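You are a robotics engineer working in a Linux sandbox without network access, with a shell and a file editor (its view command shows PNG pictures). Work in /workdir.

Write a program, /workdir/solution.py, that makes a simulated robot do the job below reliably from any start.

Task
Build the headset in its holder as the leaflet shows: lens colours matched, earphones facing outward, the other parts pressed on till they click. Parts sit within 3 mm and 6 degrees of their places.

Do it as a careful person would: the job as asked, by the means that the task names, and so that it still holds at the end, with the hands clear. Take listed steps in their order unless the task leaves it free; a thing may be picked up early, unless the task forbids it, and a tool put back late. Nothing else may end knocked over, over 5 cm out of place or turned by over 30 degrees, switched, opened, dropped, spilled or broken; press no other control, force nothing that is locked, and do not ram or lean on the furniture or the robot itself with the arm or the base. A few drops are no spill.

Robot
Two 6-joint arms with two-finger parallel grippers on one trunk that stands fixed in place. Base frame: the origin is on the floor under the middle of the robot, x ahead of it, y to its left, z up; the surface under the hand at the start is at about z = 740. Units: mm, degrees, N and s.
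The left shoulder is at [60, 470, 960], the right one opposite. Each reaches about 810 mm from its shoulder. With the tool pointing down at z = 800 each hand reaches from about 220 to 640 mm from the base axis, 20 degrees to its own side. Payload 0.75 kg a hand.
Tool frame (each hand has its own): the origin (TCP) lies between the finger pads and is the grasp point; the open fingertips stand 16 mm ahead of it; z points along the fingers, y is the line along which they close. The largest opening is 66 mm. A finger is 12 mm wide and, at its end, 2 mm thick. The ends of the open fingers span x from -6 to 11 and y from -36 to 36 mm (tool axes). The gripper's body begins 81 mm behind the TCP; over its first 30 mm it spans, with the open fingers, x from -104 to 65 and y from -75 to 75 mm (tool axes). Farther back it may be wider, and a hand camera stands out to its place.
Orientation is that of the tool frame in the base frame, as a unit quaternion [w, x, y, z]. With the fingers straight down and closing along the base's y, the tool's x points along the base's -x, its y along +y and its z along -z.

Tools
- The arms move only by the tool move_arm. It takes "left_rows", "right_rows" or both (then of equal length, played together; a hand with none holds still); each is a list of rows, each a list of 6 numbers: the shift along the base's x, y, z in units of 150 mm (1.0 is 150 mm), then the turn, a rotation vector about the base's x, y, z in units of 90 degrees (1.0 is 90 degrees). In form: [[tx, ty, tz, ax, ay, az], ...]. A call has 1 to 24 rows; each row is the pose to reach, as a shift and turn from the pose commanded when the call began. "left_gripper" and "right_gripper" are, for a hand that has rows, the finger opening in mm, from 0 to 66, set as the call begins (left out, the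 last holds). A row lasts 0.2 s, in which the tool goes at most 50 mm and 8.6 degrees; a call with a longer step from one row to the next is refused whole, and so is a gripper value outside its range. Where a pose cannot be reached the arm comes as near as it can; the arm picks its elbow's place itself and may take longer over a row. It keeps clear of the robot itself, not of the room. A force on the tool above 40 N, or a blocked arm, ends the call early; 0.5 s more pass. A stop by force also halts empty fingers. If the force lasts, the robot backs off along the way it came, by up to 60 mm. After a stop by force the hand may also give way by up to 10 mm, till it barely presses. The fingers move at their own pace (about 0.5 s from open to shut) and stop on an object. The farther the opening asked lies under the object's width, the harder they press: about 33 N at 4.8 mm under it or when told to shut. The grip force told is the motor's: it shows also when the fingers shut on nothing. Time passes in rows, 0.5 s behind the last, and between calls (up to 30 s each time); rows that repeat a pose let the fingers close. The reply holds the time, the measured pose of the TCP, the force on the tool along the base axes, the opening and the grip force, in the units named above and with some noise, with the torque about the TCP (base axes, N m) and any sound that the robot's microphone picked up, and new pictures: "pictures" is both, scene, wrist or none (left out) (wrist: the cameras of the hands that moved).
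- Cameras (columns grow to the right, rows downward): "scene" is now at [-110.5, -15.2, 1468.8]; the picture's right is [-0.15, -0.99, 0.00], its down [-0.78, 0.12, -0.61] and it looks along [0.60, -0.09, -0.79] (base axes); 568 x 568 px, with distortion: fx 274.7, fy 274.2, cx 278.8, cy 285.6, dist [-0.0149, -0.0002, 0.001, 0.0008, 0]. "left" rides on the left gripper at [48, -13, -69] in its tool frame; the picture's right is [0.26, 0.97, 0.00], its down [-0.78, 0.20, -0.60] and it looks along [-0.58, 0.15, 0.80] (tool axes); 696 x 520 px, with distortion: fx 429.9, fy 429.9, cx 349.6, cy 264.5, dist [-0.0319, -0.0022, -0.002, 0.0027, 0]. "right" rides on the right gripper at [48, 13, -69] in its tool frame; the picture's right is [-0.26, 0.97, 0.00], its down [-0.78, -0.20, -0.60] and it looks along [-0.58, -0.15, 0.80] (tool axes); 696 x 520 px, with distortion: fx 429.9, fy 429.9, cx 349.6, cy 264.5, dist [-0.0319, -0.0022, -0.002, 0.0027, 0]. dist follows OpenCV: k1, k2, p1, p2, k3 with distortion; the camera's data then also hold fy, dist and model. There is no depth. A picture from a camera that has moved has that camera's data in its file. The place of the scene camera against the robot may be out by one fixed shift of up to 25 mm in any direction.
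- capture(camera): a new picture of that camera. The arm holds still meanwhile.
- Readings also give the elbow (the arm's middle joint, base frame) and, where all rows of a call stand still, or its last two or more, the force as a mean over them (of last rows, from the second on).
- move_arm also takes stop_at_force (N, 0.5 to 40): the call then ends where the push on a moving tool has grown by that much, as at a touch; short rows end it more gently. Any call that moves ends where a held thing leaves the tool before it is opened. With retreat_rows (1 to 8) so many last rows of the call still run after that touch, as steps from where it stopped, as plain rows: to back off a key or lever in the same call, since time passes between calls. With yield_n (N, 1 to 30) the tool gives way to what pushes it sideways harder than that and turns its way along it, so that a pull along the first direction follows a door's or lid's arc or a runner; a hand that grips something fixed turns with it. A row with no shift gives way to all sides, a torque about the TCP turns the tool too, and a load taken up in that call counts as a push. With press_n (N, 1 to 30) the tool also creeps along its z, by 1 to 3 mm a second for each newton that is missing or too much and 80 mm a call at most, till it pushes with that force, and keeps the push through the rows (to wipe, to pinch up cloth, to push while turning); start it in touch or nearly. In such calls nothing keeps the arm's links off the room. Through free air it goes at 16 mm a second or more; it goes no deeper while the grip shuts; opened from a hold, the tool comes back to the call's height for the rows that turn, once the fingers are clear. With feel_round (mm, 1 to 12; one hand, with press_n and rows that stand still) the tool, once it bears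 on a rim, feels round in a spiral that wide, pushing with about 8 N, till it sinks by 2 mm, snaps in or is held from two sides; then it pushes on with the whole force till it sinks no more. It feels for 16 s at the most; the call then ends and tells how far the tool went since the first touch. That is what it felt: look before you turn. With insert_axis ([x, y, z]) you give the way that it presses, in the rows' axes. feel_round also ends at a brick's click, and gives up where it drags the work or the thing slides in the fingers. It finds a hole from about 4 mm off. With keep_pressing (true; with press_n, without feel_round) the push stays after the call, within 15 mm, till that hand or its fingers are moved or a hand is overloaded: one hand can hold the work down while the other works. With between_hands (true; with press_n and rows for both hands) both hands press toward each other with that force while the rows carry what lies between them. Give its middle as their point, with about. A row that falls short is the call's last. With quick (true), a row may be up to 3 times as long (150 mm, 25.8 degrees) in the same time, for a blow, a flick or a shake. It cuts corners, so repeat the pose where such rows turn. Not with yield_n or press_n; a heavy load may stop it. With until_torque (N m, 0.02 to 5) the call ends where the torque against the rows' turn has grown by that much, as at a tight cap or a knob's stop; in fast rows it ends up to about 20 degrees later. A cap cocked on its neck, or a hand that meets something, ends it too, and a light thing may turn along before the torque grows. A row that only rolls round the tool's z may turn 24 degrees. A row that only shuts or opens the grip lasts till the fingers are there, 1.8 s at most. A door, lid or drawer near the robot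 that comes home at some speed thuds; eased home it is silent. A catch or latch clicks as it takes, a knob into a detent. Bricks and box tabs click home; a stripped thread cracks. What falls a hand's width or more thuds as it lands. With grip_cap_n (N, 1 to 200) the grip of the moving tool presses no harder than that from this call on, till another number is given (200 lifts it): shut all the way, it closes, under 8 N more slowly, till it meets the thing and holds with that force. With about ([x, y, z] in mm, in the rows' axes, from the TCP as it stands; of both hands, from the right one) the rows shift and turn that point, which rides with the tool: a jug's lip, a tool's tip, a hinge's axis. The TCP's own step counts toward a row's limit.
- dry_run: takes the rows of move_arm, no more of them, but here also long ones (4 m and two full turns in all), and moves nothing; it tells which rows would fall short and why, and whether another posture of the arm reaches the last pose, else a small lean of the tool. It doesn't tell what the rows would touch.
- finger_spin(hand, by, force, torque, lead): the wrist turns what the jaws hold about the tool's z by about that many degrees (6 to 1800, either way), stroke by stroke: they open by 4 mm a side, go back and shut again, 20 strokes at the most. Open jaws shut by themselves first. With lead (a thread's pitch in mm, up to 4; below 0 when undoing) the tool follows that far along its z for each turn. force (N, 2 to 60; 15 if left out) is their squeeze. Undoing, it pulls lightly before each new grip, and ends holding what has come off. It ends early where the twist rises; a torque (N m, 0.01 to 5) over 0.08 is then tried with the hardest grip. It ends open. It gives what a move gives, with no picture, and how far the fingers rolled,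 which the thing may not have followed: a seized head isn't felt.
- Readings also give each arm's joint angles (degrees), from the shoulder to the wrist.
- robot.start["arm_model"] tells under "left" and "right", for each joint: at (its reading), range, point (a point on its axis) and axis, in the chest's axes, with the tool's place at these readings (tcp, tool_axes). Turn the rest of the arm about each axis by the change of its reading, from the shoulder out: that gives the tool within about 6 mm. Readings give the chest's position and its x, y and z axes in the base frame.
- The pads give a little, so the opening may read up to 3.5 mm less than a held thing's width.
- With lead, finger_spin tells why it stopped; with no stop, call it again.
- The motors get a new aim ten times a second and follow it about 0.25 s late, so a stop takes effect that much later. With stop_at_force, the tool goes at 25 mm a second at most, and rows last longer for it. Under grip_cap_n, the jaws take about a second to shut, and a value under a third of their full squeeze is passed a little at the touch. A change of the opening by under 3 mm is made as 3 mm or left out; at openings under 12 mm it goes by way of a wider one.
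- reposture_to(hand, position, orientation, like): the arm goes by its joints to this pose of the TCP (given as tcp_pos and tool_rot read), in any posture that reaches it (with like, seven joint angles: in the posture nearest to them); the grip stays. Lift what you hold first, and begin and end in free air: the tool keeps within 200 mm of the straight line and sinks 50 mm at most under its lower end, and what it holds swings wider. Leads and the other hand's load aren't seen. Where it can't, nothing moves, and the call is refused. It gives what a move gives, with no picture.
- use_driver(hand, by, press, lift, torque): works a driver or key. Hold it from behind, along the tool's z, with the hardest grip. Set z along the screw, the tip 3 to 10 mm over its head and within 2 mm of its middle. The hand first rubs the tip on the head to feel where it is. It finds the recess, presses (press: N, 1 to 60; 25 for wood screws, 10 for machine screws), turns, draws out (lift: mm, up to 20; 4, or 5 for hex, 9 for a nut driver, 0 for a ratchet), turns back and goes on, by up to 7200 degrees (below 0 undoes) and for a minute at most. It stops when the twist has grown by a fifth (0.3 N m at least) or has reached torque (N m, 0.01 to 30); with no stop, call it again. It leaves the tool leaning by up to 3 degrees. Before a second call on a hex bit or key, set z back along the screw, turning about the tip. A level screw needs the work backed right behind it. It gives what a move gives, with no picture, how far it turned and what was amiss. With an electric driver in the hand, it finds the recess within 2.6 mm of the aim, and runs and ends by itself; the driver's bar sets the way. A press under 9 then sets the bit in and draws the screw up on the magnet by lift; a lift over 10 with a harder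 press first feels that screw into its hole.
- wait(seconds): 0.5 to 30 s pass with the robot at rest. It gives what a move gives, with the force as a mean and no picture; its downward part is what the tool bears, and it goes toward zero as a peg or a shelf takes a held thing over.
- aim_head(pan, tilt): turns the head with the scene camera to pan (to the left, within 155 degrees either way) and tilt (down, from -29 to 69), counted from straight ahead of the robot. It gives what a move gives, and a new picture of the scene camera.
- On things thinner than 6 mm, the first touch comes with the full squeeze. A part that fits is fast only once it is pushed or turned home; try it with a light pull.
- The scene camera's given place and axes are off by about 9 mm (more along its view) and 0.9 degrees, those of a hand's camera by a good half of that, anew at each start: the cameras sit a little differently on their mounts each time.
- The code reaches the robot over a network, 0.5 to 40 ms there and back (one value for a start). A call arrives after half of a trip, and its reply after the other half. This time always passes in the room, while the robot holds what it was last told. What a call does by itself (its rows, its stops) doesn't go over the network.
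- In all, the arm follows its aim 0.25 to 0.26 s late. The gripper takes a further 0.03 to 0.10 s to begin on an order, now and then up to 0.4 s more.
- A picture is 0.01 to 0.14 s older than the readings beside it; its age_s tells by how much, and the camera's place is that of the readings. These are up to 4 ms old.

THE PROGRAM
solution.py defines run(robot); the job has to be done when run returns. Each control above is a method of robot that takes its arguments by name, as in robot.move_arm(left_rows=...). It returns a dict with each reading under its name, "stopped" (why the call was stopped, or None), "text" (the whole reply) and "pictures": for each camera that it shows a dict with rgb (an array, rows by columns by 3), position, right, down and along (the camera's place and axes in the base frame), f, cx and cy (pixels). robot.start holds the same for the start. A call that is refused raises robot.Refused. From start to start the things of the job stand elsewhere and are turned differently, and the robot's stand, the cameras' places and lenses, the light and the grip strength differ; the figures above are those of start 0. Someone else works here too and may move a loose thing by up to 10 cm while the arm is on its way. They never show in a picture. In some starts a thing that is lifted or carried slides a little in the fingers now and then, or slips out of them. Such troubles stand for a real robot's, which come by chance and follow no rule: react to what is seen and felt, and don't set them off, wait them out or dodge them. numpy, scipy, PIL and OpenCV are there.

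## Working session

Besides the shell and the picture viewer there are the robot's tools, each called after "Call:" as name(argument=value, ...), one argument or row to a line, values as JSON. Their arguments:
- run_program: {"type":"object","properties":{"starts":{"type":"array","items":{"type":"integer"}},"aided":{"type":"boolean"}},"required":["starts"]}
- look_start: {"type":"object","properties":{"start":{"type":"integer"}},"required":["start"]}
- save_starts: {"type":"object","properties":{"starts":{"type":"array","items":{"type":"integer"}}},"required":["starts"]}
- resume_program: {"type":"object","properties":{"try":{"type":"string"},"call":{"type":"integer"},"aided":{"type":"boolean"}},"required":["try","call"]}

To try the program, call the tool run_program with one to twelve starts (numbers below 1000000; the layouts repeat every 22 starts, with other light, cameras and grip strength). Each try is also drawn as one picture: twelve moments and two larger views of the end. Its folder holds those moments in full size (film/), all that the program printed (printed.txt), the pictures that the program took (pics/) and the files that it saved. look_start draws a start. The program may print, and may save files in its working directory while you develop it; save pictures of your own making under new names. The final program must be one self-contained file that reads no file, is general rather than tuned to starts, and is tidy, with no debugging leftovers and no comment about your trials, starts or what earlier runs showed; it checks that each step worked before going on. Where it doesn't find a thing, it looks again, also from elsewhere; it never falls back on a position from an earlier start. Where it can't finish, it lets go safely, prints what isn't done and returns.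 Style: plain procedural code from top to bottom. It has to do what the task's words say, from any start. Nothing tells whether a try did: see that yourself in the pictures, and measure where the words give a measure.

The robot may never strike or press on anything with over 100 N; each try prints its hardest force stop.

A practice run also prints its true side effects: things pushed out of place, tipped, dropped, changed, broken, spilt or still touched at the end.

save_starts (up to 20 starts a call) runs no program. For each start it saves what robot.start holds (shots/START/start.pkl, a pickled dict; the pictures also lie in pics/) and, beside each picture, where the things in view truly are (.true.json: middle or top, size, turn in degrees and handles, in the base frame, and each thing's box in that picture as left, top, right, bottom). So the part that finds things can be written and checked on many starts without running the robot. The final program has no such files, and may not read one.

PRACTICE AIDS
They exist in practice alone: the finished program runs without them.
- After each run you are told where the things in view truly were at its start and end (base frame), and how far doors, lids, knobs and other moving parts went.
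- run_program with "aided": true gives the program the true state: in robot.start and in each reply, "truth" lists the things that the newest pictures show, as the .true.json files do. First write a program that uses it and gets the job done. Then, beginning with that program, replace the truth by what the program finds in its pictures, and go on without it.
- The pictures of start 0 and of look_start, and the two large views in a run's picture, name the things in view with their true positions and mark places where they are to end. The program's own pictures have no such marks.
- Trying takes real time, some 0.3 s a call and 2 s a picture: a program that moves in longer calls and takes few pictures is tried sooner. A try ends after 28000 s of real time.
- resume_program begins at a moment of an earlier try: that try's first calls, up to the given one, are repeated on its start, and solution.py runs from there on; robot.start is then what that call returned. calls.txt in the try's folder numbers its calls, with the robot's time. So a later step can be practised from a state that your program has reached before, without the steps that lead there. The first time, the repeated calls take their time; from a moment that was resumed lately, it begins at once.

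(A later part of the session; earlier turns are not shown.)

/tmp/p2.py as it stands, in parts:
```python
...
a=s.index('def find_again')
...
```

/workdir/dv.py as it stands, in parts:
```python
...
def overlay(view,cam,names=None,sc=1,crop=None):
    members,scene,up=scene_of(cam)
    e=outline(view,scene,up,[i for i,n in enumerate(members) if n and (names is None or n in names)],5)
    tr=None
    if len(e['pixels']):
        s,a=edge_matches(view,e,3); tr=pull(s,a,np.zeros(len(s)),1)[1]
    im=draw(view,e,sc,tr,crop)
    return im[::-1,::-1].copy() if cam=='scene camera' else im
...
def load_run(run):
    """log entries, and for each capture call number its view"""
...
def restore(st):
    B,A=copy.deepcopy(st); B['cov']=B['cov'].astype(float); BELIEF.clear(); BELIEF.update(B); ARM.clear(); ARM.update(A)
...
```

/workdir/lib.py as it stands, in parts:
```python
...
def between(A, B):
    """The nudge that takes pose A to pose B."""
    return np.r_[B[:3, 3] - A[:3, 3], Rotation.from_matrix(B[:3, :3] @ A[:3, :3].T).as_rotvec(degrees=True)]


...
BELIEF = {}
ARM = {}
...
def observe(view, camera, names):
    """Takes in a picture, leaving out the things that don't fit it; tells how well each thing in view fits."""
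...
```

```bash
cd /workdir && cat src/7move.py src/90fit.py src/91rake.py src/92run.py
```

```text
# ---------------------------------------------------------------- moving and looking

FRICTION = np.array([0.3, 0.6, 0.35, 0.2, 0.15, 0.4])
SOFTNESS = np.array([0.65, 0.2, 0.2, 1.3, 0.75, 1.3])
LEARNING = np.array([0.4, 0.5, 0.4, 0.25, 0.25, 0.25])
PARKED = np.array([-5, -15, 100, 0, 90, 0.0])
HEARD = {"clicks": 0, "pops": 0}


class Trouble(Exception):
    """A step went wrong, in a way after which another try makes sense."""


def listen(reply):
    """Counts the parts that have clicked home and not popped out again."""
    sounds = reply.get("heard") or ""
    HEARD["pops"] += sounds.count("pop")
    HEARD["clicks"] += sounds.count("snap") - sounds.count("pop")
    return reply


def clicked(name):
    return name in CLICKING[:max(HEARD["clicks"], 0)]


def take_in(reply):
    """Notes the readings of a reply."""
    listen(reply)
    for hand in HANDS:
        q = told_angles(reply, hand)
        travel = norm(between(read_pose(hand, q), read_pose(hand, ARM[hand]["q"])) * [1, 1, 1, 3, 3, 3])
        ARM[hand].update(q=q, width=reply[f"{hand}_gripper_width"], force=np.array(reply[f"{hand}_ft_force"]))
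        if travel > 0.5:
            moved_by(hand, travel)
    return reply


def play(robot, hand, commands, width=None, **options):
    """Sends joint commands to an arm, one a row."""
    for sent in range(0, len(commands), 24):
        aims = [read_pose(hand, q) for q in commands[sent:sent + 24]]
        rows = [(between(ARM[hand]["aim"], aim) / [150, 150, 150, 90, 90, 90]).tolist() for aim in aims]
        grip = {} if width is None else {f"{hand}_gripper": float(width)}
        reply = take_in(robot.move_arm(**{f"{hand}_rows": rows}, **grip, **options))
        ARM[hand].update(aim=aims[-1], push=0.0)
        if reply["stopped"] or "short by" in reply["text"]:
            ARM[hand]["aim"] = resting_aim(hand, ARM[hand]["q"])
            raise Trouble(f"the {hand} arm stopped: {reply['stopped'] or 'out of reach'}")
    return reply


def commanded(hand):
    return angles_for(hand, pose(-SHOULDER[hand]) @ ARM[hand]["aim"])


def command_for(hand, q, heading):
    """The joint command that makes an arm come to rest at some angles, when its joints get there in certain directions."""
    return q - sag(hand, q) + ARM[hand]["bias"] + FRICTION * np.clip(heading / 0.12, -1, 1)


def steps_along(hand, stations, shift=46.0, angle=8.0):
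    """Joint angles on straight lines between some stations, close enough for one row each."""
    steps = []
    for a, b in zip(stations, stations[1:]):
        fine = [read_pose(hand, q) for q in np.linspace(a, b, 9)]
        longest = max(max(norm(d[:3]) / shift, norm(d[3:]) / angle) for d in map(between, fine, fine[1:]))
        steps += list(np.linspace(a, b, 1 + int(np.ceil(8 * longest)))[1:])
    return steps


def detours(hand, q):
    """Stations by which an arm may leave some joint angles: none, with a raised shoulder, or with the tool lifted straight up."""
    raised = [[q - lift * np.eye(6)[1]] for lift in (10, 22, 40)]
    lifted = [nearest_reading(hand, pose(height * Z) @ tool_at(hand, q)) for height in (60, 130)]
    return [[], raised[0], raised[1], lifted[:1], raised[2], lifted]


def travel(robot, hand, goal, width=None):
    """Brings an arm to some joint angles, over the things that are in the way."""
    start, held = ARM[hand]["q"], held_by(hand)
    points = hand_points(round(max(ARM[hand]["width"], width or 0)))
    if held:
        points = np.vstack([points, placed(BELIEF["pose"][held], skin(PARTS[held]["model"], 3))])
    solids, ways = obstacles(held) + arm_solids(other(hand)), []
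    leaving, arriving = detours(hand, start), detours(hand, goal)
    for i, k in sorted(itertools.product(range(len(leaving)), repeat=2), key=sum):
        stations = [start, *leaving[i], *arriving[k][::-1], goal]
        T = np.array([tool_at(hand, q) for q in [start] + steps_along(hand, stations, 14, 5)])
        from_ends = np.minimum(norm(T[:, :3, 3] - T[0, :3, 3]), norm(T[:, :3, 3] - T[-1, :3, 3]))
        swept = arm_points(hand, T, points)
        swept[..., 3] += np.minimum(from_ends / 4, 20)[:, None]
        gaps = clearance(swept, solids)
        ways.append((gaps.min() - min(gaps[0], gaps[-1], 5), stations))
        if ways[-1][0] >= -0.5:
            break
    gap, stations = max(ways, key=first)
    if gap < -18:
        raise Trouble(f"the {hand} arm has no free way")
    ARM[hand]["bias"] *= np.exp(-norm(goal - start) / 60)
    commands = steps_along(hand, [commanded(hand)] + [command_for(hand, b, b - a) for a, b in zip(stations, stations[1:])])
    play(robot, hand, commands + commands[-1:] or [commanded(hand)], width)


def glide(robot, hand, T, pace=15.0, width=None, free=True):
    """Moves a hand in a straight line; in free air, learns from how far it ends off."""
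    start = where(hand)
    way = between(start, T)
    count = 1 + int(max(norm(way[:3]) / pace, norm(way[3:]) / 6))
    path = [nearest_reading(hand, nudged(start, way * k / count)) for k in range(count + 1)]
    commands = [command_for(hand, b, (b - a) * count) for a, b in zip(path, path[1:])]
    reply = play(robot, hand, steps_along(hand, [commanded(hand)] + commands + commands[-1:]) + commands[-1:], width)
    if free:
        ARM[hand]["bias"] += LEARNING * np.clip(path[-1] - ARM[hand]["q"], -1, 1)
    return reply


def bear(robot, hand, tools, forces, point):
    """Leads a hand through some poses, one a row, while a point that rides with it pushes with some forces."""
    path, commands = [nearest_reading(hand, tool) for tool in tools], []
    for before, q, force in zip([ARM[hand]["q"], *path], path, forces):
        slopes = joint_slopes(hand, q, apply(links(hand, q)[6], point))
        sinking = np.linalg.solve(slopes, np.r_[0, 0, -1, 0, 0, 0])
        commands.append(command_for(hand, q, 4 * (q - before) + sinking) + SOFTNESS * np.degrees(slopes[:3].T @ force) / 1000)
    play(robot, hand, steps_along(hand, [commanded(hand)] + commands) + commands[-1:])
    ARM[hand]["push"] = -forces[-1][2]


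def settle(robot, hand, T, tolerance, tries=4):
    """Glides to a pose, and tries again until the fingertips are near enough."""
    for _ in range(tries):
        glide(robot, hand, T)
        if norm(apply(where(hand), PAD) - apply(T, PAD)) < tolerance:
            break


def park(robot, hand):
    if norm(ARM[hand]["q"] - PARKED) > 5:
        travel(robot, hand, PARKED)


def grip(robot, hand, width, **options):
    return play(robot, hand, [commanded(hand)], width, **options)


def snap(robot, hand):
    return prepare(listen(robot.capture(camera=hand))["pictures"][hand])


def in_sight():
    return [name for name in known() if name != "leaflet"]


def look(robot, hand):
    """Takes a picture with a hand's camera and takes in what it shows; gives the view and how well each thing in it fits."""
    view = snap(robot, hand)
    return view, observe(view, hand + " camera", in_sight())


def turn_to(robot, hand, point, distance, slant, unlike=()):
    """Moves a hand so that its camera sees a point; tells whether it could."""
    T = viewpoint(hand, np.array(point, float), distance, slant, unlike)
    if T is not None:
        travel(robot, hand, nearest_reading(hand, T))
    return T is not None
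# ---------------------------------------------------------------- fitting a part
# The joints are too soft to aim a part into a socket with half a millimetre of play. So the part is leant, set on the rim
# beside its place, slid along until its low side is caught, and only then set straight and pressed home.

ASIDE = 2.5
GENTLE = {"arm": (4, 1.5), "earphone": (4, 2), "band": (5, 2), "dial": (5, 2)}
FIRMEST = 33.0


def leant(name, way):
    """The lean (rotation vector, degrees) with which a part is slid in some direction, and how much that raises it."""
    mouth = PARTS[name]["mouth"]
    if PARTS[name]["round"]:
        slope, raised = way * np.clip(2.0 / mouth, -0.19, 0.19), 0.0
    else:
        slope = np.sign(way) * np.clip(1.3 / mouth, -0.11, 0.11) * [1, name != "head band"]
        raised = np.ptp(np.abs(slope * mouth))
    return np.degrees([-slope[1], slope[0], 0]), raised


def off_place(T, shift, lean):
    return nudged(T, np.r_[shift, lean])


def ways_to_slide(name, hand, T):
    """Level directions in which to slide a part into its place, the best first."""
    outward = (where("body") @ T)[:2, 3] - SHOULDER[hand][:2]
    outward /= norm(outward)
    if PARTS[name]["round"]:
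        ways = np.array([apply(turn("z", a), [*outward, 0])[:2] for a in (0, 180, 40, -40, 140, -140)])
    else:
        ways = np.array([(1, 1), (1, -1), (-1, 1), (-1, -1)], float)
    tools = np.array([tool_for(name, "body", off_place(T, [*(-ASIDE * way), PARTS[name]["depth"]], leant(name, way)[0])) for way in ways])
    gaps = clearance(arm_points(hand, tools, hand_points(ARM[hand]["width"])), obstacles(name))
    along = ways @ outward / norm(ways)
    return ways[np.argsort(strain(hand, tools) + (np.maximum(4 - gaps, 0) / 2) ** 2 + 2 * (1 - np.abs(along)) - 0.2 * along)]


def off_by(name, T):
    return between(T, relative(name, "body")[0])


def own_place(name):
    """The pose on the body in which a part is to end, in the turn that is nearest to its present one."""
    turns = len(PARTS[name]["twins"])
    return min((PARTS[name]["goal"] @ turn("z", 360 * k / turns) for k in range(turns)), key=lambda T: norm(off_by(name, T)[3:]))


def seated(name, T):
    """Whether a part has gone into a place, if perhaps not yet home."""
    off = off_by(name, T)
    return clicked(name) or norm(off[:2]) < 8 and off[2] < (7 if PARTS[name]["depth"] > 10 else 3.8) and norm(off[3:]) < 15


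def catch(robot, name, hand, T, way, aside):
    """Sets a held part on the rim of its place, slides it in and sets it straight."""
    depth, (lean, raised), (down, across) = PARTS[name]["depth"], leant(name, way), GENTLE.get(name.split()[-1], (6, 4))
    start = np.r_[-aside * way, depth + raised]
    glide(robot, hand, tool_for(name, "body", off_place(T, start + 7 * Z, lean)))
    look(robot, hand)
    settle(robot, hand, tool_for(name, "body", off_place(T, start + 3 * Z, lean)), 1.5, 2)
    sunk, loaded, slid, straight = (np.interp(range(1, 24), span, [0, 1]) for span in ((0, 4), (4, 9), (9, 16), (16, 23)))
    tools = [tool_for(name, "body", off_place(T, np.r_[way * (s * (aside + 1) - aside), start[2] + 3 - 3.5 * d - r * raised], lean * (1 - r)))
             for d, s, r in zip(sunk, slid, straight)]
    forces = [np.r_[across * s * way / norm(way), -down * n - 2 * r] for n, s, r in zip(loaded, slid, straight)]
    for phase in (slice(0, 9), slice(9, 16), slice(16, 23)):
        bear(robot, hand, tools[phase], forces[phase], BELIEF["pose"][name][:3, 3])
    check_grip(robot, name, hand)


def sink(robot, hand, tool, point, drop, force, rock=0.0):
    """Leads a hand down toward a pose, while a point that rides with it rocks a little and pushes on a part with some force.
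    The arm learns from how far to the side it ends."""
    pivot, count = pose(apply(tool, point)), 6 + int(abs(drop) / 5)
    height = apply(where(hand), point)[2] - pivot[2, 3]
    tools = [off_place(pivot, (height - drop * t) * Z, rock * np.sin(np.pi * t) * np.r_[np.cos(7 * t), np.sin(7 * t), 0]) @ inv(pivot) @ tool
             for t in np.linspace(0, 1, count + 1)[1:]]
    bear(robot, hand, tools, -np.outer(np.interp(range(count), [-1, 3], [ARM[hand]["push"], force]), Z), point)
    aside = (apply(tool, PAD) - apply(where(hand), PAD)) * [1, 1, 0]
    aside *= np.clip(norm(aside) - 1, 0, 2) / (norm(aside) + 1e-6)
    ARM[hand]["bias"] += np.linalg.solve(joint_slopes(hand, ARM[hand]["q"]), np.r_[aside, 0, 0, 0])


def lower(robot, name, hand, T, drop, force):
    rock = min(1.0, 25 / np.abs(PARTS[name]["mouth"]).max())
    sink(robot, hand, tool_for(name, "body", T), BELIEF["pose"][name][:3, 3], drop, force, rock)


def ease_off(robot, hand, point):
    """Lets a push fade, without lifting or rocking what it bears on."""
    bear(robot, hand, [where(hand)] * 6, -np.outer(np.linspace(ARM[hand]["push"], 6, 7)[1:], Z), point)


def press_held(robot, name, hand, T):
    """Presses a held part ever harder until it clicks, as long as it goes in at all and the fingers don't slide down on it."""
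    for force in (12, 18, 24, 29, 34, 38, 42, 46, 50):
        height = off_by(name, T)[2]
        if clicked(name) or norm(ARM[hand]["force"]) > FIRMEST or height < -4 or force > 15 and height > PARTS[name]["depth"] - 1:
            break
        lower(robot, name, hand, T, 1, force)
    ease_off(robot, hand, BELIEF["pose"][name][:3, 3])


def fingertip(tool):
    """The lowest point of the shut fingers' end, in the tool's frame."""
    return np.array([4.5, 0, 15.4]) + np.multiply.outer(np.clip(-tool[..., 2, 0] / 0.03, -5, 5), X)


def poking(hand, point):
    """The cost of the easiest tool pose in which a hand, leaning to its own side, has its fingertips on a point; and that pose."""
    tools = pose(point) @ VIEWS
    tools[:, :3, 3] -= np.einsum("nij,nj->ni", tools[:, :3, :3], fingertip(tools))
    cost = np.maximum(strain(hand, tools), strain(hand, pose(25 * Z) @ tools)) + (np.degrees(np.arccos(-tools[:, 2, 2])) / 40) ** 2
    cost += 6 * np.maximum(0.35 + np.sign(SHOULDER[hand][1]) * tools[:, 1, 2], 0)
    order = np.argsort(cost)[:300]
    points = arm_points(hand, pose(6 * Z) @ tools[order], hand_points(0))
    gap = np.minimum(clearance(points, obstacles()), clearance(points + [0, 0, 0, 25], arm_solids(other(hand))))
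    cost = cost[order] + np.where(gap > 2, np.maximum(5 - gap, 0), np.inf)
    return cost.min(), tools[order[cost.argmin()]]


def press_with_fingertips(robot, name):
    """Presses a part that sits in its place until there is a click: with one hand, or a wide one with both, one at either end."""
    clicks = HEARD["clicks"]
    points = sorted(apply(where(name), PARTS[name]["press"]), key=lambda point: -point[1])
    hands, tools = HANDS if len(points) > 1 else [min(HANDS, key=lambda hand: poking(hand, points[0])[0])], {}
    park(robot, other(hands[0]))
    for hand, point in zip(hands, points):
        cost, tool = poking(hand, point)
        if not np.isfinite(cost):
            continue
        tools[hand] = inv(where(name)) @ tool
        travel(robot, hand, nearest_reading(hand, pose(25 * Z) @ tool), 0)
        look(robot, hand)
        settle(robot, hand, pose(4 * Z) @ where(name) @ tools[hand], 1.5, 3)
        sink(robot, hand, where(name) @ tools[hand], fingertip(tool), 4, 5)
    for force, hand in itertools.product((10, 15, 20, 25, 30, 34, 38, 42, 46), tools):
        if HEARD["clicks"] <= clicks and norm(ARM[hand]["force"]) < FIRMEST:
            sink(robot, hand, where(name) @ tools[hand], fingertip(where(hand)), 1, force)
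    for hand in tools:
        ease_off(robot, hand, fingertip(where(hand)))
    for hand in tools:
        glide(robot, hand, pose(30 * Z) @ where(hand), free=False)


def look_from_beside(robot, name, hand):
    """Has the other hand's camera see from two sides how a held part hangs."""
    watcher, used = other(hand), [where(hand + " camera")[:3, 2]]
    doubt(name, 1.5 * SLIP, PAD)
    for _ in range(2):
        if turn_to(robot, watcher, where(name)[:3, 3], 240, 60, used):
            look(robot, watcher)
            used.append(where(watcher + " camera")[:3, 2])
    park(robot, watcher)


def insert(robot, name, hand, T):
    """Brings a held part into a place on the body or in the stand, with a light push."""
    depth = PARTS[name]["depth"]
    travel(robot, hand, nearest_reading(hand, tool_for(name, "body", T, depth + 25)))
    check_grip(robot, name, hand)
    for way, aside in zip(ways_to_slide(name, hand, T)[[0, 1, 0, 2]], (ASIDE, ASIDE + 0.5, ASIDE + 1.5, ASIDE + 1)):
        if not np.isfinite(strain(hand, tool_for(name, "body", T, depth))):
            break
        if aside > ASIDE:
            look_from_beside(robot, name, hand)
        catch(robot, name, hand, T, way, aside)
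        lower(robot, name, hand, T, max(off_by(name, T)[2] - depth + 2, 2), 7)
        if depth > 10 and off_by(name, T)[2] < depth - 2:
            lower(robot, name, hand, T, off_by(name, T)[2] - 3, 4)
        if T[2, 3] > 40 and name in CLICKING and norm(apply(inv(BELIEF["pose"][name]), PAD)[:2]) < 30:
            press_held(robot, name, hand, T)
        else:
            lower(robot, name, hand, T, 2, 6)
        check_grip(robot, name, hand)
        if seated(name, T):
            return
        glide(robot, hand, tool_for(name, "body", T, depth + 12), free=False)
        check_grip(robot, name, hand)
    raise Trouble(f"the {name} doesn't go in")


def leave_in_place(robot, name, hand):
    """Lets go of a part that has gone into its place, and looks whether it stays there."""
    T = own_place(name)
    let_go(robot, name, hand, "body")
    believe(name, "body", T, [0.4, 0.4, 0.7, 0.7, 0.7, 0.7])
    if look(robot, hand)[1].get(name, 0) < FITS and not clicked(name):
        find_again(robot, name)


def put_back(robot, name, hand):
    """Puts a held strap arm back into its slot in the stand."""
    slot = pose([SLOTS[name], -178, 4])
    insert(robot, name, hand, slot)
    let_go(robot, name, hand, "holder")
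    believe(name, "holder", slot, [0.3, 0.3, 0.2, 1, 3, 1.5])
# ---------------------------------------------------------------- parts that no hand can get at


def hardship(name, T, solids):
    return min(room(hand, name, T, solids).min() for hand in HANDS)


def best_stroke(name):
    """The easiest way to push a part over the table with a strap arm until a hand can take it.
    Gives its cost, the strap arm, the hand, the grasp's index, the strap arm's first pose and the push."""
    T, later, cleared, best = where(name), obstacles_by_then(name), obstacles_by_then(name, *loose_parts()), (np.inf,)
    straps = [strap for strap in known() if "strap arm" in strap and BELIEF["parent"][strap] == "holder"]
    takes = {(strap, hand): 2 * room(hand, strap, where(strap), obstacles(strap)) for strap in straps for hand in HANDS}
    points, centre = placed(T, skin(MODELS[name], 0)), middle(name, T) * [1, 1, 0]
    for heading in (turn("z", angle) for angle in range(0, 360, 10)):
        way = heading[:3, 0]
        behind = centre + way * (((points[:, :3] - centre) @ way).min() - 11) + (TABLE + 4) * Z
        for length in range(25, 150, 12):
            if clearance((points + np.r_[length * way, 0])[None], obstacles(name), 0) < 1 or not on_table(centre + length * way, 90):
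                break
            there = hardship(name, pose(length * way) @ T, cleared) + length / 60
            if there < min(best[0], 8):
                there = min(there + 4, hardship(name, pose(length * way) @ T, later) + length / 60)
            for (strap, hand), tilt, twin in itertools.product(takes, (0, -15, 15), (0, 180)) if there < min(best[0], 12) else ():
                start, push = pose(behind) @ heading @ turn("y", tilt) @ turn("z", twin), (length + 8) * way
                ends, solids = np.array([start, pose(push) @ start]), obstacles(strap)
                if clearance(placed(ends, skin(STRAP, 0)), obstacles(strap, name), 0).min() > 4:
                    cost = there + takes[strap, hand] + sum(room(hand, strap, end, solids, 30, 0) for end in ends) + abs(tilt) / 30
                    best = min(best, (cost.min(), strap, hand, cost.argmin(), start, push), key=first)
    return best


def rake(robot, name):
    """Pushes a part to where a hand can take it, with a strap arm for a stick."""
    cost, *stroke = best_stroke(name)
    if not np.isfinite(cost):
        raise Trouble(f"no hand can get at the {name}")
    strap, hand, index, start, push = stroke
    take(robot, strap, hand, index)
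    travel(robot, hand, nearest_reading(hand, tool_for(strap, None, start, 35)))
    check_grip(robot, strap, hand)
    settle(robot, hand, tool_for(strap, None, start, 8), 2, 2)
    settle(robot, hand, tool_for(strap, None, start), 1.5, 2)
    for share in np.linspace(0, 1, 2 + int(norm(push) / 30))[1:]:
        glide(robot, hand, tool_for(strap, None, pose(share * push) @ start), 5)
    believe(name, None, pose(push * (1 - 8 / norm(push))) @ where(name), [5, 5, 0.2, 0.3, 0.3, 10])
    glide(robot, hand, tool_for(strap, None, pose(push * (1 - 6 / norm(push))) @ start, 40), free=False)
    put_back(robot, strap, hand)
    find_again(robot, name)


def make_room(robot, name):
    """Makes a part easier to take: sets aside a loose part that is in the way, or else rakes it out."""
    hard = hardship(name, where(name), obstacles(name))
    for near in sorted(loose_parts(), key=lambda near: norm(where(near)[:3, 3] - where(name)[:3, 3]))[1:5]:
        if hardship(name, where(name), obstacles(name, near)) < min(6, hard - 1) and set_aside(robot, near):
            return
    rake(robot, name)


def set_aside(robot, name):
    """Moves a part to a free place from which it is easily built in; tells whether it could."""
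    cost, hand, index, _, T = next_move(name, True)
    if np.isfinite(cost):
        take(robot, name, hand, index)
        set_down(robot, name, hand, T)
    return np.isfinite(cost)
# ---------------------------------------------------------------- the job


def free_hands(robot):
    """Brings both hands into free air with nothing in them."""
    for hand in HANDS:
        name = held_by(hand)
        grip(robot, hand, None)
        if name and ARM[hand]["width"] > 2 and seated(name, own_place(name)):
            leave_in_place(robot, name, hand)
        elif name and ARM[hand]["width"] > 2:
            glide(robot, hand, pose((PARTS[name]["depth"] + 15) * Z) @ where(hand), free=False)
            with contextlib.suppress(Trouble):
                if name in SLOTS:
                    put_back(robot, name, hand)
            if held_by(hand):
                get_rid_of(robot, name, hand)
        elif norm(ARM[hand]["q"] - PARKED) > 5:
            grip(robot, hand, min(ARM[hand]["width"] + 12, 66))
            glide(robot, hand, backed_off(where(hand), 45), free=False)
            if name:
                MODELS[name] = PARTS[name]["model"]
                find_again(robot, name)


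def keep_within_reach(robot, name):
    """Moves a part at the outset, if the growing headset would screen it or make it hard to get at when its turn comes."""
    now, later = (hardship(name, where(name), solids) for solids in (obstacles(name), obstacles_by_then(name)))
    screened = PARTS[name]["goal"][2, 3] > 90 and behind_body(middle(name, where(name)), 0)
    if (screened or later > now + 3) and set_aside(robot, name):
        return
    if not np.isfinite(later):
        make_room(robot, name)


def press_home(robot, name):
    """Presses a part that hasn't clicked yet and, if something has popped out, the parts before it too."""
    so_far = CLICKING[:CLICKING.index(name) + 1]
    for pressed in so_far[::-1] if HEARD["pops"] else [name]:
        if not clicked(name):
            press_with_fingertips(robot, pressed)
    if not clicked(name):
        raise Trouble(f"the {name} doesn't click")
    HEARD["pops"] = 0


def build_in(robot, name):
    """Brings a part from wherever it lies to its place, and presses it home."""
    for moves in itertools.count():
        if seated(name, own_place(name)):
            break
        if moves == 6:
            raise Trouble(f"the {name} hasn't come to its place")
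        cost, hand, index, parent, T = next_move(name)
        if not np.isfinite(cost):
            make_room(robot, name)
            continue
        take(robot, name, hand, index)
        if parent:
            insert(robot, name, hand, T)
            leave_in_place(robot, name, hand)
        else:
            set_down(robot, name, hand, T)
        TRIED.clear()
    if name in CLICKING:
        press_home(robot, name)


def persist(robot, step, name, tries):
    """Does a step with a part, and after a trouble finds the part anew and tries again; gives the last trouble if it fails."""
    trouble = None
    for _ in range(tries):
        try:
            if trouble:
                free_hands(robot)
            if name not in known() or trouble and not clicked(name):
                find_again(robot, name)
            step(robot, name)
            return None
        except (Trouble, robot.Refused) as error:
            trouble = error
    return trouble


def run(robot):
    begin_belief(robot.start)
    left_to_do = list(PARTS)
    try:
        survey(robot)
        for name in loose_parts():
            persist(robot, keep_within_reach, name, 3)
        for name in PARTS:
            trouble = persist(robot, build_in, name, 6)
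            if trouble:
                raise trouble
            left_to_do.remove(name)
    except (Trouble, robot.Refused) as trouble:
        print(f"Not done: {', '.join(left_to_do)} ({trouble}).")
    try:
        if left_to_do:
            free_hands(robot)
        for hand in HANDS:
            park(robot, hand)
    except (Trouble, robot.Refused) as trouble:
        print(f"The hands aren't clear: {trouble}.")
```

```bash
cd /workdir && cat dv.py dbg.py build.py ed.py odd.py; sed -n 1,45p runs/023_start101/notes.txt; cat runs/023_start101/calls.txt | sed -n 1,60p
```

```text
import build
from lib import *
import lib,pickle,json,time
from dev import draw,tile
np.set_printoptions(precision=2,suppress=True,linewidth=190)
def shot(s):
    d=pickle.load(open(f'shots/{s}/start.pkl','rb')); T={}
    for c in ['scene','left','right']:
        for t in json.load(open(f'shots/{s}/pics/000_{c}.true.json'))['things']: T[(t['name'],tuple(t['centre']))]=t
    return d,list(T.values())
def overlay(view,cam,names=None,sc=1,crop=None):
    members,scene,up=scene_of(cam)
    e=outline(view,scene,up,[i for i,n in enumerate(members) if n and (names is None or n in names)],5)
    tr=None
    if len(e['pixels']):
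        s,a=edge_matches(view,e,3); tr=pull(s,a,np.zeros(len(s)),1)[1]
    im=draw(view,e,sc,tr,crop)
    return im[::-1,::-1].copy() if cam=='scene camera' else im
def featim(view,rot=True):
    f=view['features']; im=f@np.array([[0,160,0],[255,255,255],[255,0,0],[0,128,255]],np.float32)+(1-view['free'])[...,None]*[60,0,60]
    im=np.clip(im,0,255).astype(np.uint8)
    return im[::-1,::-1].copy() if rot else im
import glob,cv2
def load_run(run):
    """log entries, and for each capture call number its view"""
    L=pickle.load(open(f'runs/{run}/log.pkl','rb'))
    files={c:sorted(glob.glob(f'runs/{run}/pics/*_{c}.png'),key=lambda f:int(f.split('/')[-1].split('_')[0])) for c in('left','right','scene')}
    pics={}
    for e in L:
        if e[0]=='call':
            for c,p in (e[4].get('pictures') or {}).items():
                if files[c]: pics[e[1],c]=(files[c].pop(0),p)
    def view(n,c):
        c=c.split()[0]
        while (n,c) not in pics: n-=1
        f,p=pics[n,c]; return prepare({**p,'rgb':cv2.imread(f)[...,::-1]})
    return L,view
def restore(st):
    B,A=copy.deepcopy(st); B['cov']=B['cov'].astype(float); BELIEF.clear(); BELIEF.update(B); ARM.clear(); ARM.update(A)
def truths(L,n=10**9):
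    T={}
    for e in L:
        if e[0]=='call' and e[1]<=n:
            for t in e[4].get('truth') or []: T[t['name'],tuple(np.round(np.array(t['centre'])/8))]=t
    return list(T.values())
def centre(name):
    p=MODELS[name]['points']; return apply(where(name),(p.min(0)+p.max(0))/2)
def world(s):
    """belief set from the truth of a saved start"""
    d,TR=shot(s); begin_belief(d)
    for h in HANDS: ARM[h]['q']=PARKED.copy()
    b=[t for t in TR if t['name']=='headset body'][0]
    believe('body',None,pose([*b['centre'][:2],740]),[0]*6); believe('holder','body',np.eye(4),[0]*6)
    for n,x in (('left strap arm',-80),('right strap arm',-20)): believe(n,'holder',pose([x,-178,4]),[0]*6)
    l=[t for t in TR if t['name']=='leaflet']
    believe('leaflet',None,pose([*l[0]['centre'][:2],740])@turn('z',l[0]['yaw']+90)@pose([-86,0,0]) if l else pose([b['centre'][0]+200,b['centre'][1],740]),[0]*6)
    for t in TR:
        n=t['name']
        if n=='earphone': n='right earphone' if 'left earphone' in known() else 'left earphone'
        if n in PARTS:
            T=turn('z',t['yaw'])@rests(n)[0]; believe(n,None,pose(np.r_[(t['centre']-middle(n,T))[:2],740])@T,[0]*6)
    BARE['planes']=ConvexHull([where(n)[:2,3] for n in known() if n!='leaflet']).equations
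    return [n for n in PARTS if n not in known()]
def lean_of(T): return int(np.degrees(np.arccos(np.clip(-T[2,2],-1,1))))
# ---- development only
import pickle,time,os,traceback
np.set_printoptions(precision=2,suppress=True,linewidth=200)
LOG=[]; NOTE=[]
class Spy:
    def __init__(s,r): s.r=r; s.start=r.start; s.Refused=r.Refused; s.n=0; s.last=r.start; s.clock=r.start['clock']; s.keep('start',{},r.start)
    def keep(s,k,a,rep):
        LOG.append(('call',s.n,k,a,{x:(v if x!='pictures' else {c:{y:w for y,w in p.items() if y!='rgb'} for c,p in v.items()}) for x,v in rep.items()},{h:ARM[h].get('aim') for h in ARM}))
    def __getattr__(s,k):
        def f(**a):
            s.n+=1; rep=getattr(s.r,k)(**a); s.keep(k,a,rep); s.last=rep; s.clock=rep.get('clock',s.clock)
            if rep.get('heard') or rep.get('stopped'): note('  !',k,rep.get('heard',''),rep.get('stopped') or '')
            return rep
        return f
SPY=[None]
def note(*a):
    NOTE.append(f"[{SPY[0].n} {SPY[0].clock:.0f}] "+' '.join(str(x) for x in a))
    if a[0]!='obs': open('notes.txt','w').write('\n'.join(NOTE)+'\n')
def small():
    B=copy.deepcopy(BELIEF); B['cov']=B['cov'].astype(np.float32); return B,copy.deepcopy(ARM)
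_observe=observe
def observe(view,camera,names):
    st=small(); f=_observe(view,camera,names)
    LOG.append(('observe',SPY[0].n,camera,names,st,f)); note('obs',camera,{k[:14]:round(v,2) for k,v in f.items()}); return f
def finish():
    pickle.dump(LOG,open('log.pkl','wb')); open('notes.txt','w').write('\n'.join(NOTE)+'\n')
def wrap(fn):
    def run(robot):
        SPY[0]=Spy(robot)
        try: fn(SPY[0])
        except Exception: note(traceback.format_exc()); print(traceback.format_exc()[-600:])
        note('END',HEARD); finish()
    return run
def mark(tag): LOG.append(('mark',SPY[0].n,tag,small(),dict(BARE),copy.deepcopy((HEARD,{})))); note('MARK',tag)
def resume(robot):
    """load the mark whose call fits robot.start best"""
    import glob
    def sig(r):
        return np.r_[r['left_tcp_pos'],r['right_tcp_pos'],r['clock']*.02]
    best=None
    for run in open('/workdir/RUNS').read().split():
        L=pickle.load(open(f'/workdir/runs/{run}/log.pkl','rb')); last=None
        for e in L:
            if e[0]=='call' and 'left_tcp_pos' in e[4]: last=e[4]
            if e[0]=='mark':
                d=norm(sig(last)-sig(robot.start))
                if best is None or d<=best[0]: best=(d,run,e)
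    d,run,e=best; B,A=copy.deepcopy(e[3]); B['cov']=B['cov'].astype(float); BELIEF.update(B); ARM.update(A); BARE.update(e[4])
    HEARD.update(e[5][0] if isinstance(e[5][0],dict) else {'clicks':len(e[5][0])})
    note('resumed',run,e[1],e[2],round(d,2)); return e[2]
def trz(name):
    ts=[t for t in (SPY[0].last.get('truth') or []) if t['name'] in name]
    if name in BELIEF['parent'] and len(ts)>1: c=middle(name,where(name)); ts=[min(ts,key=lambda t:norm(c-t['centre']))]
    return ' '.join(f"<{t['centre'][0]:.0f},{t['centre'][1]:.0f},{t['centre'][2]:.0f} y{t['yaw']:.0f} t{t['tilt']} f{t['foot_top_z'][0]:.0f}>" for t in ts)
CUR={}
def state(n):
    if n not in BELIEF['parent']: return 'unknown '+trz(n)
    o=off_by(n,CUR['T']).round(1) if CUR.get('name')==n and 'T' in CUR and BELIEF['parent'][n] else middle(n,where(n)).round(0)
    return f"{o} {trz(n)} {trz('headset body')}"
def spy(fn,pre=None,post=None):
    def g(*a,**k):
        if pre: pre(*a,**k)
        r=fn(*a,**k)
        if post: post(r,*a,**k)
        return r
    return g
def _ins(robot,name,hand,T): CUR.update(name=name,T=T); note('INSERT',name,hand,'lean',int(np.degrees(np.arccos(-tool_for(name,'body',T)[2,2]))),reading_for(hand,tool_for(name,'body',T)).round())
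insert=spy(insert,_ins)
bear=spy(bear,None,lambda r,robot,hand,tools,forces,point:note('  bear',hand[0],round(-forces[-1][2]),np.round(ARM[hand]['force']),state(held_by(hand) or CUR['poke'])))
catch=spy(catch,lambda robot,name,hand,T,way,aside:note(' catch',way.round(1)))
look_from_beside=spy(look_from_beside,None,lambda r,robot,name,hand:note(' BESIDE',state(name)))
get_rid_of=spy(get_rid_of,lambda robot,name,hand:(CUR.clear(),note('GET RID',name)))
check_grip=spy(check_grip,None,lambda r,robot,name,hand:note(' grip',round(r,2),ARM[hand]['width'],state(name)))
let_go=spy(let_go,None,lambda r,robot,name,hand,parent:note(' let go',state(name)))
def _take(robot,name,hand,i): CUR.clear(); note('TAKE',name,hand,i,'lean',int(np.degrees(np.arccos(-(where(name)@PARTS[name]['grasps'][i])[2,2]))))
take=spy(take,_take)
press_with_fingertips=spy(press_with_fingertips,lambda robot,name:(CUR.update(poke=name),note('POKE',name)))
next_move=spy(next_move,None,lambda r,name,early=False:note('PLAN',name,round(float(r[0]),2),r[1],r[2],r[3],r[4][:3,3].round(0),'early'*early))
best_stroke=spy(best_stroke,None,lambda r,name:note('STROKE',name,r[:4],r[5:] ))
find_again=spy(find_again,lambda robot,name:(CUR.clear(),note('FIND',name,state(name))),lambda r,robot,name:note(' found',state(name),'tilt',int(np.degrees(np.arccos(min(1,where(name)[2,2]))))))
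put_back=spy(put_back,lambda robot,name,hand:note('PUT BACK',name))
build_in=spy(build_in,lambda robot,name:mark('build '+name) if not(BELIEF['parent'][name]=='body' and (clicked(name) or 'ear' in name)) else 0)
class Trouble(Exception):
    def __init__(s,m): super().__init__(m); note('TROUBLE',m)
_begin,_survey,_keep=begin_belief,survey,keep_within_reach
def begin_belief(start):
    if start['clock']<=1: _begin(start)
def survey(robot):
    if robot.start['clock']>1:
        CUR['resumed']=RES[0]=resume(robot)
    else:
        _survey(robot); note('missing',[n for n in PARTS if n not in known()]); mark('surveyed')
RES=['surveyed']
def keep_within_reach(robot,name):
    if RES[0]=='surveyed': _keep(robot,name)
run=wrap(run)
import glob,sys,os
src='\n\n'.join(open(f).read() for f in sorted(glob.glob('/workdir/src/[0-9]*.py')))
if open('/workdir/lib.py').read()!=src:
    open(f'/workdir/lib{os.getpid()}.tmp','w').write(src); os.replace(f'/workdir/lib{os.getpid()}.tmp','/workdir/lib.py')
if __name__=='__main__' and len(sys.argv)>1:
    open('/workdir/solution.py','w').write(src+''.join('\n\n'+open(f).read() for f in sys.argv[1:] if f!='final'))
def sub(f,a,b,n=1):
    f='/workdir/src/'+f if not f.startswith('/') else f
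    s=open(f).read(); assert s.count(a)>=1,(f,a); assert n==0 or s.count(a)==1,('many',f,a); open(f,'w').write(s.replace(a,b))
# only what was out of the ordinary in some runs
import sys,re,glob
for f in sorted(glob.glob(f'runs/{sys.argv[1]}*/notes.txt')):
    out=[]; cur=''; catches=0
    for l in open(f):
        m=re.match(r'\[(\d+) (\d+)\] (.*)',l)
        if not m: out.append(l.rstrip()[:160]); continue
        n,t,s=m.groups(); s=s.strip()
        if s.startswith('INSERT'): cur=s[7:].split(' lean')[0]; catches=0
        elif s.startswith('catch'):
            catches+=1
            if catches>1: out.append(f'[{n} retry{catches} {cur}]')
        elif s.startswith('!'):
            if s.split(None,2)[2]!='snap': out.append(f'[{n} !{s.split(None,2)[2][:80]}]')
        elif s.startswith('PLAN') and 'early' in s: out.append(f'[{n} early {s[5:32]}]')
        elif s.startswith('STROKE'): out.append(f'[{n} rake {s[7:24]}]')
        elif s.startswith('POKE') and 'cushion' not in s: out.append(f'[{n} {s}]')
        elif re.match('TROUBLE|FIND|found|GET RID|END',s): out.append(f"[{n} {re.sub(r' <[^<]*y-9. t0 f748>|  +',' ',s)[:100]}]")
    print('==',f.split('/')[1],' '.join(out))
[3 6] obs scene camera {'body': 0.8, 'holder': 0.85}
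[6 13] obs left camera {'left': 0.78}
[8 15] obs left camera {'left': 0.76}
[10 16] obs left camera {'left': 0.68}
[12 18] obs left camera {'body': 0.82, 'holder': 0.85, 'left strap arm': 0.82, 'right strap ar': 0.82}
[14 28] obs left camera {'body': 0.8, 'holder': 0.84, 'blue lens ring': 0.83}
[16 35] obs left camera {'body': 0.79, 'holder': 0.8, 'left strap arm': 0.71, 'right strap ar': 0.78, 'blue lens ring': 0.85, 'left earphone': 0.86, 'nose guard': 0.85}
[18 38] obs left camera {'body': 0.8, 'blue lens ring': 0.78, 'holder': 0.83, 'right earphone': 0.79, 'nose guard': 0.82}
[20 41] obs left camera {}
[22 43] obs left camera {'body': 0.74, 'holder': 0.81, 'orange lens ri': 0.77, 'blue lens ring': 0.84}
[24 48] obs left camera {'body': 0.8, 'face cushion': 0.64, 'holder': 0.83, 'blue lens ring': 0.83, 'left earphone': 0.86, 'blue lens barr': 0.8}
[28 55] obs right camera {'right': 0.69}
[30 56] obs right camera {'right': 0.34}
[32 58] obs right camera {'right': 0.22}
[35 60] obs right camera {'right': 0.7}
[37 61] obs right camera {'right': 0.3}
[39 62] obs right camera {'right': 0.18}
[42 64] obs right camera {'right': 0.66}
[44 66] obs right camera {'right': 0.3}
[46 66] obs right camera {'right': 0.16}
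[48 68] obs right camera {'body': 0.78, 'holder': 0.81, 'face cushion': 0.46, 'right strap ar': 0.81, 'blue lens ring': 0.84, 'blue lens barr': 0.84, 'left strap arm': 0.8}
[50 74] obs right camera {'body': 0.75, 'holder': 0.78, 'blue lens ring': 0.84, 'orange lens ri': 0.82, 'blue lens barr': 0.78, 'left earphone': 0.57, 'nose guard': 0.62}
[52 78] obs right camera {'body': 0.75, 'holder': 0.83, 'face cushion': 0.59, 'blue lens ring': 0.84, 'left earphone': 0.76}
[54 81] obs right camera {'holder': 0.8, 'body': 0.48, 'left strap arm': 0.82, 'right strap ar': 0.64, 'blue lens ring': 0.83, 'left earphone': 0.8, 'nose guard': 0.8, 'strap dial': 0.81, 'right earphone': 0.75}
[55 85] missing []
[55 85] MARK surveyed
[55 85] PLAN left earphone 5.04 right 109 None [386.  -0. 740.] early
[55 85] TAKE left earphone right 109 lean 7
[57 91] obs right camera {'holder': 0.63, 'left earphone': 0.76, 'body': 0.6, 'head band': 0.36}
[59 94] obs right camera {'holder': 0.65, 'left earphone': 0.74, 'head band': 0.42, 'body': 0.34}
[66 100] obs right camera {'holder': 0.64, 'left earphone': 0.67, 'body': 0.68}
[66 100]  grip 0.67 32.9 [ 569. -209.  794.] <572,-211,793 y-119 t1 f775> <497,-65,777 y-90 t0 f748>
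[69 111] obs right camera {'left earphone': 0.61, 'orange lens ri': 0.8, 'blue lens barr': 0.55}
[69 111]  grip 0.61 32.9 [381.  -0. 795.] <385,0,794 y-180 t1 f776> <497,-65,777 y-90 t0 f748>
[74 117]  let go [381.   1. 757.] <385,-1,758 y-180 t0 f740> <497,-65,777 y-90 t0 f748>
[75 117] obs right camera {'left earphone': 0.76, 'orange lens ri': 0.73, 'blue lens barr': 0.79}
[75 117] MARK build nose guard
[75 117] PLAN nose guard 9.52 right 288 None [ 320. -108.  747.] 
[75 117] TAKE nose guard right 288 lean 0
[77 129] obs right camera {'body': 0.63, 'holder': 0.8, 'blue lens ring': 0.84, 'nose guard': 0.83, 'right earphone': 0.85, 'strap dial': 0.72}
[79 130] obs right camera {'blue lens ring': 0.82, 'holder': 0.77, 'nose guard': 0.83, 'strap dial': 0.65}
[87 137] obs right camera {'holder': 0.81, 'blue lens ring': 0.82, 'nose guard': 0.71, 'strap dial': 0.77, 'body': 0.4}
[87 137]  grip 0.71 21.0 [ 326. -165.  778.] <329,-164,777 y106 t91 f770> <497,-65,777 y-90 t0 f748>
[89 141] obs right camera {'blue lens ring': 0.77, 'nose guard': 0.65, 'strap dial': 0.82}
[89 141]  grip 0.65 21.0 [ 320. -121.  778.] <322,-120,778 y0 t90 f771> <497,-65,777 y-90 t0 f748>
1 2.9 s move_arm
2 5.3 s move_arm
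3 6.5 s aim_head
4 12.3 s move_arm
5 13.4 s move_arm
6 13.4 s capture
7 14.6 s move_arm
8 14.6 s capture
9 16.0 s move_arm
10 16.0 s capture
11 17.6 s move_arm
12 17.6 s capture
13 27.6 s move_arm
14 27.7 s capture
15 34.6 s move_arm
16 34.6 s capture
17 38.5 s move_arm
18 38.5 s capture
19 41.2 s move_arm
20 41.2 s capture
21 43.4 s move_arm
22 43.4 s capture
23 47.7 s move_arm
24 47.7 s capture
25 52.1 s move_arm
26 54.3 s move_arm
27 55.2 s move_arm
28 55.2 s capture
29 56.4 s move_arm
30 56.4 s capture
31 57.5 s move_arm
32 57.5 s capture
33 58.7 s move_arm
34 59.6 s move_arm
35 59.6 s capture
36 60.6 s move_arm
37 60.6 s capture
38 61.7 s move_arm
39 61.7 s capture
40 63.5 s move_arm
41 64.4 s move_arm
42 64.5 s capture
43 65.5 s move_arm
44 65.5 s capture
45 66.5 s move_arm
46 66.5 s capture
47 68.4 s move_arm
48 68.4 s capture
49 74.2 s move_arm
50 74.2 s capture
51 78.4 s move_arm
52 78.4 s capture
53 81.0 s move_arm
54 81.0 s capture
55 84.9 s move_arm
56 91.1 s move_arm
57 91.1 s capture
58 93.6 s move_arm
59 93.6 s capture
60 95.2 s move_arm
```

```bash
cd /workdir && cat > t_cal.py <<'E'
import sys
from dv import *
run=sys.argv[1]; hand=sys.argv[2]
L,view=load_run(run)
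obs=[e for e in L if e[0]=='observe' and e[3]==[hand]]
cam=hand+' camera'
for order in ([0,1,2],[2,1,0],[1,0,2],[1,2,0]):
    restore(obs[0][4]); C0=BELIEF['pose'][cam].copy(); out=[]
    for k in order:
        ARM.update(copy.deepcopy(obs[k][4][1]))
        f=observe(view(obs[k][1],hand),cam,[hand]); out.append((round(ARM[hand]['width']),round(f.get(hand,0),2),between(C0,BELIEF['pose'][cam]).round(1)))
    print(out)
ims=[]
for k in range(3):
    restore(obs[k+1][4]); ARM.update(copy.deepcopy(obs[k][4][1]))
    ims.append(overlay(view(obs[k][1],hand),cam,[hand]))
cv2.imwrite('v/a.png',np.hstack(ims))
E
OMP_NUM_THREADS=1 python3 t_cal.py 023_start101 right
```

```text
[(20, 0.69, array([ 1.1, -4. ,  3.7, -0.3,  0.2, -1.3])), (44, 0.34, array([ 1.1, -4. ,  3.7, -0.3,  0.2, -1.3])), (66, 0.22, array([ 1.1, -4. ,  3.7, -0.3,  0.2, -1.3]))]
[(66, 0.84, array([ 5.4, -0.8, -7.2,  0. ,  0.2, -0.1])), (44, 0.79, array([ 5.3, -0.7, -7.1,  0. ,  0.2, -0. ])), (20, 0.64, array([ 5.3, -0.7, -6.9,  0.1,  0.2, -0. ]))]
[(44, 0.8, array([ 5. , -0.5, -6.4,  0.1,  0.2,  0.1])), (20, 0.68, array([ 4.9, -0.5, -6.3,  0.2,  0.2,  0.1])), (66, 0.82, array([ 5.3, -0.7, -6.8,  0.1,  0.1, -0. ]))]
[(44, 0.8, array([ 5. , -0.5, -6.4,  0.1,  0.2,  0.1])), (66, 0.84, array([ 5.3, -0.7, -7. ,  0. ,  0.2, -0. ])), (20, 0.64, array([ 5.3, -0.7, -6.9,  0.1,  0.2, -0. ]))]
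```

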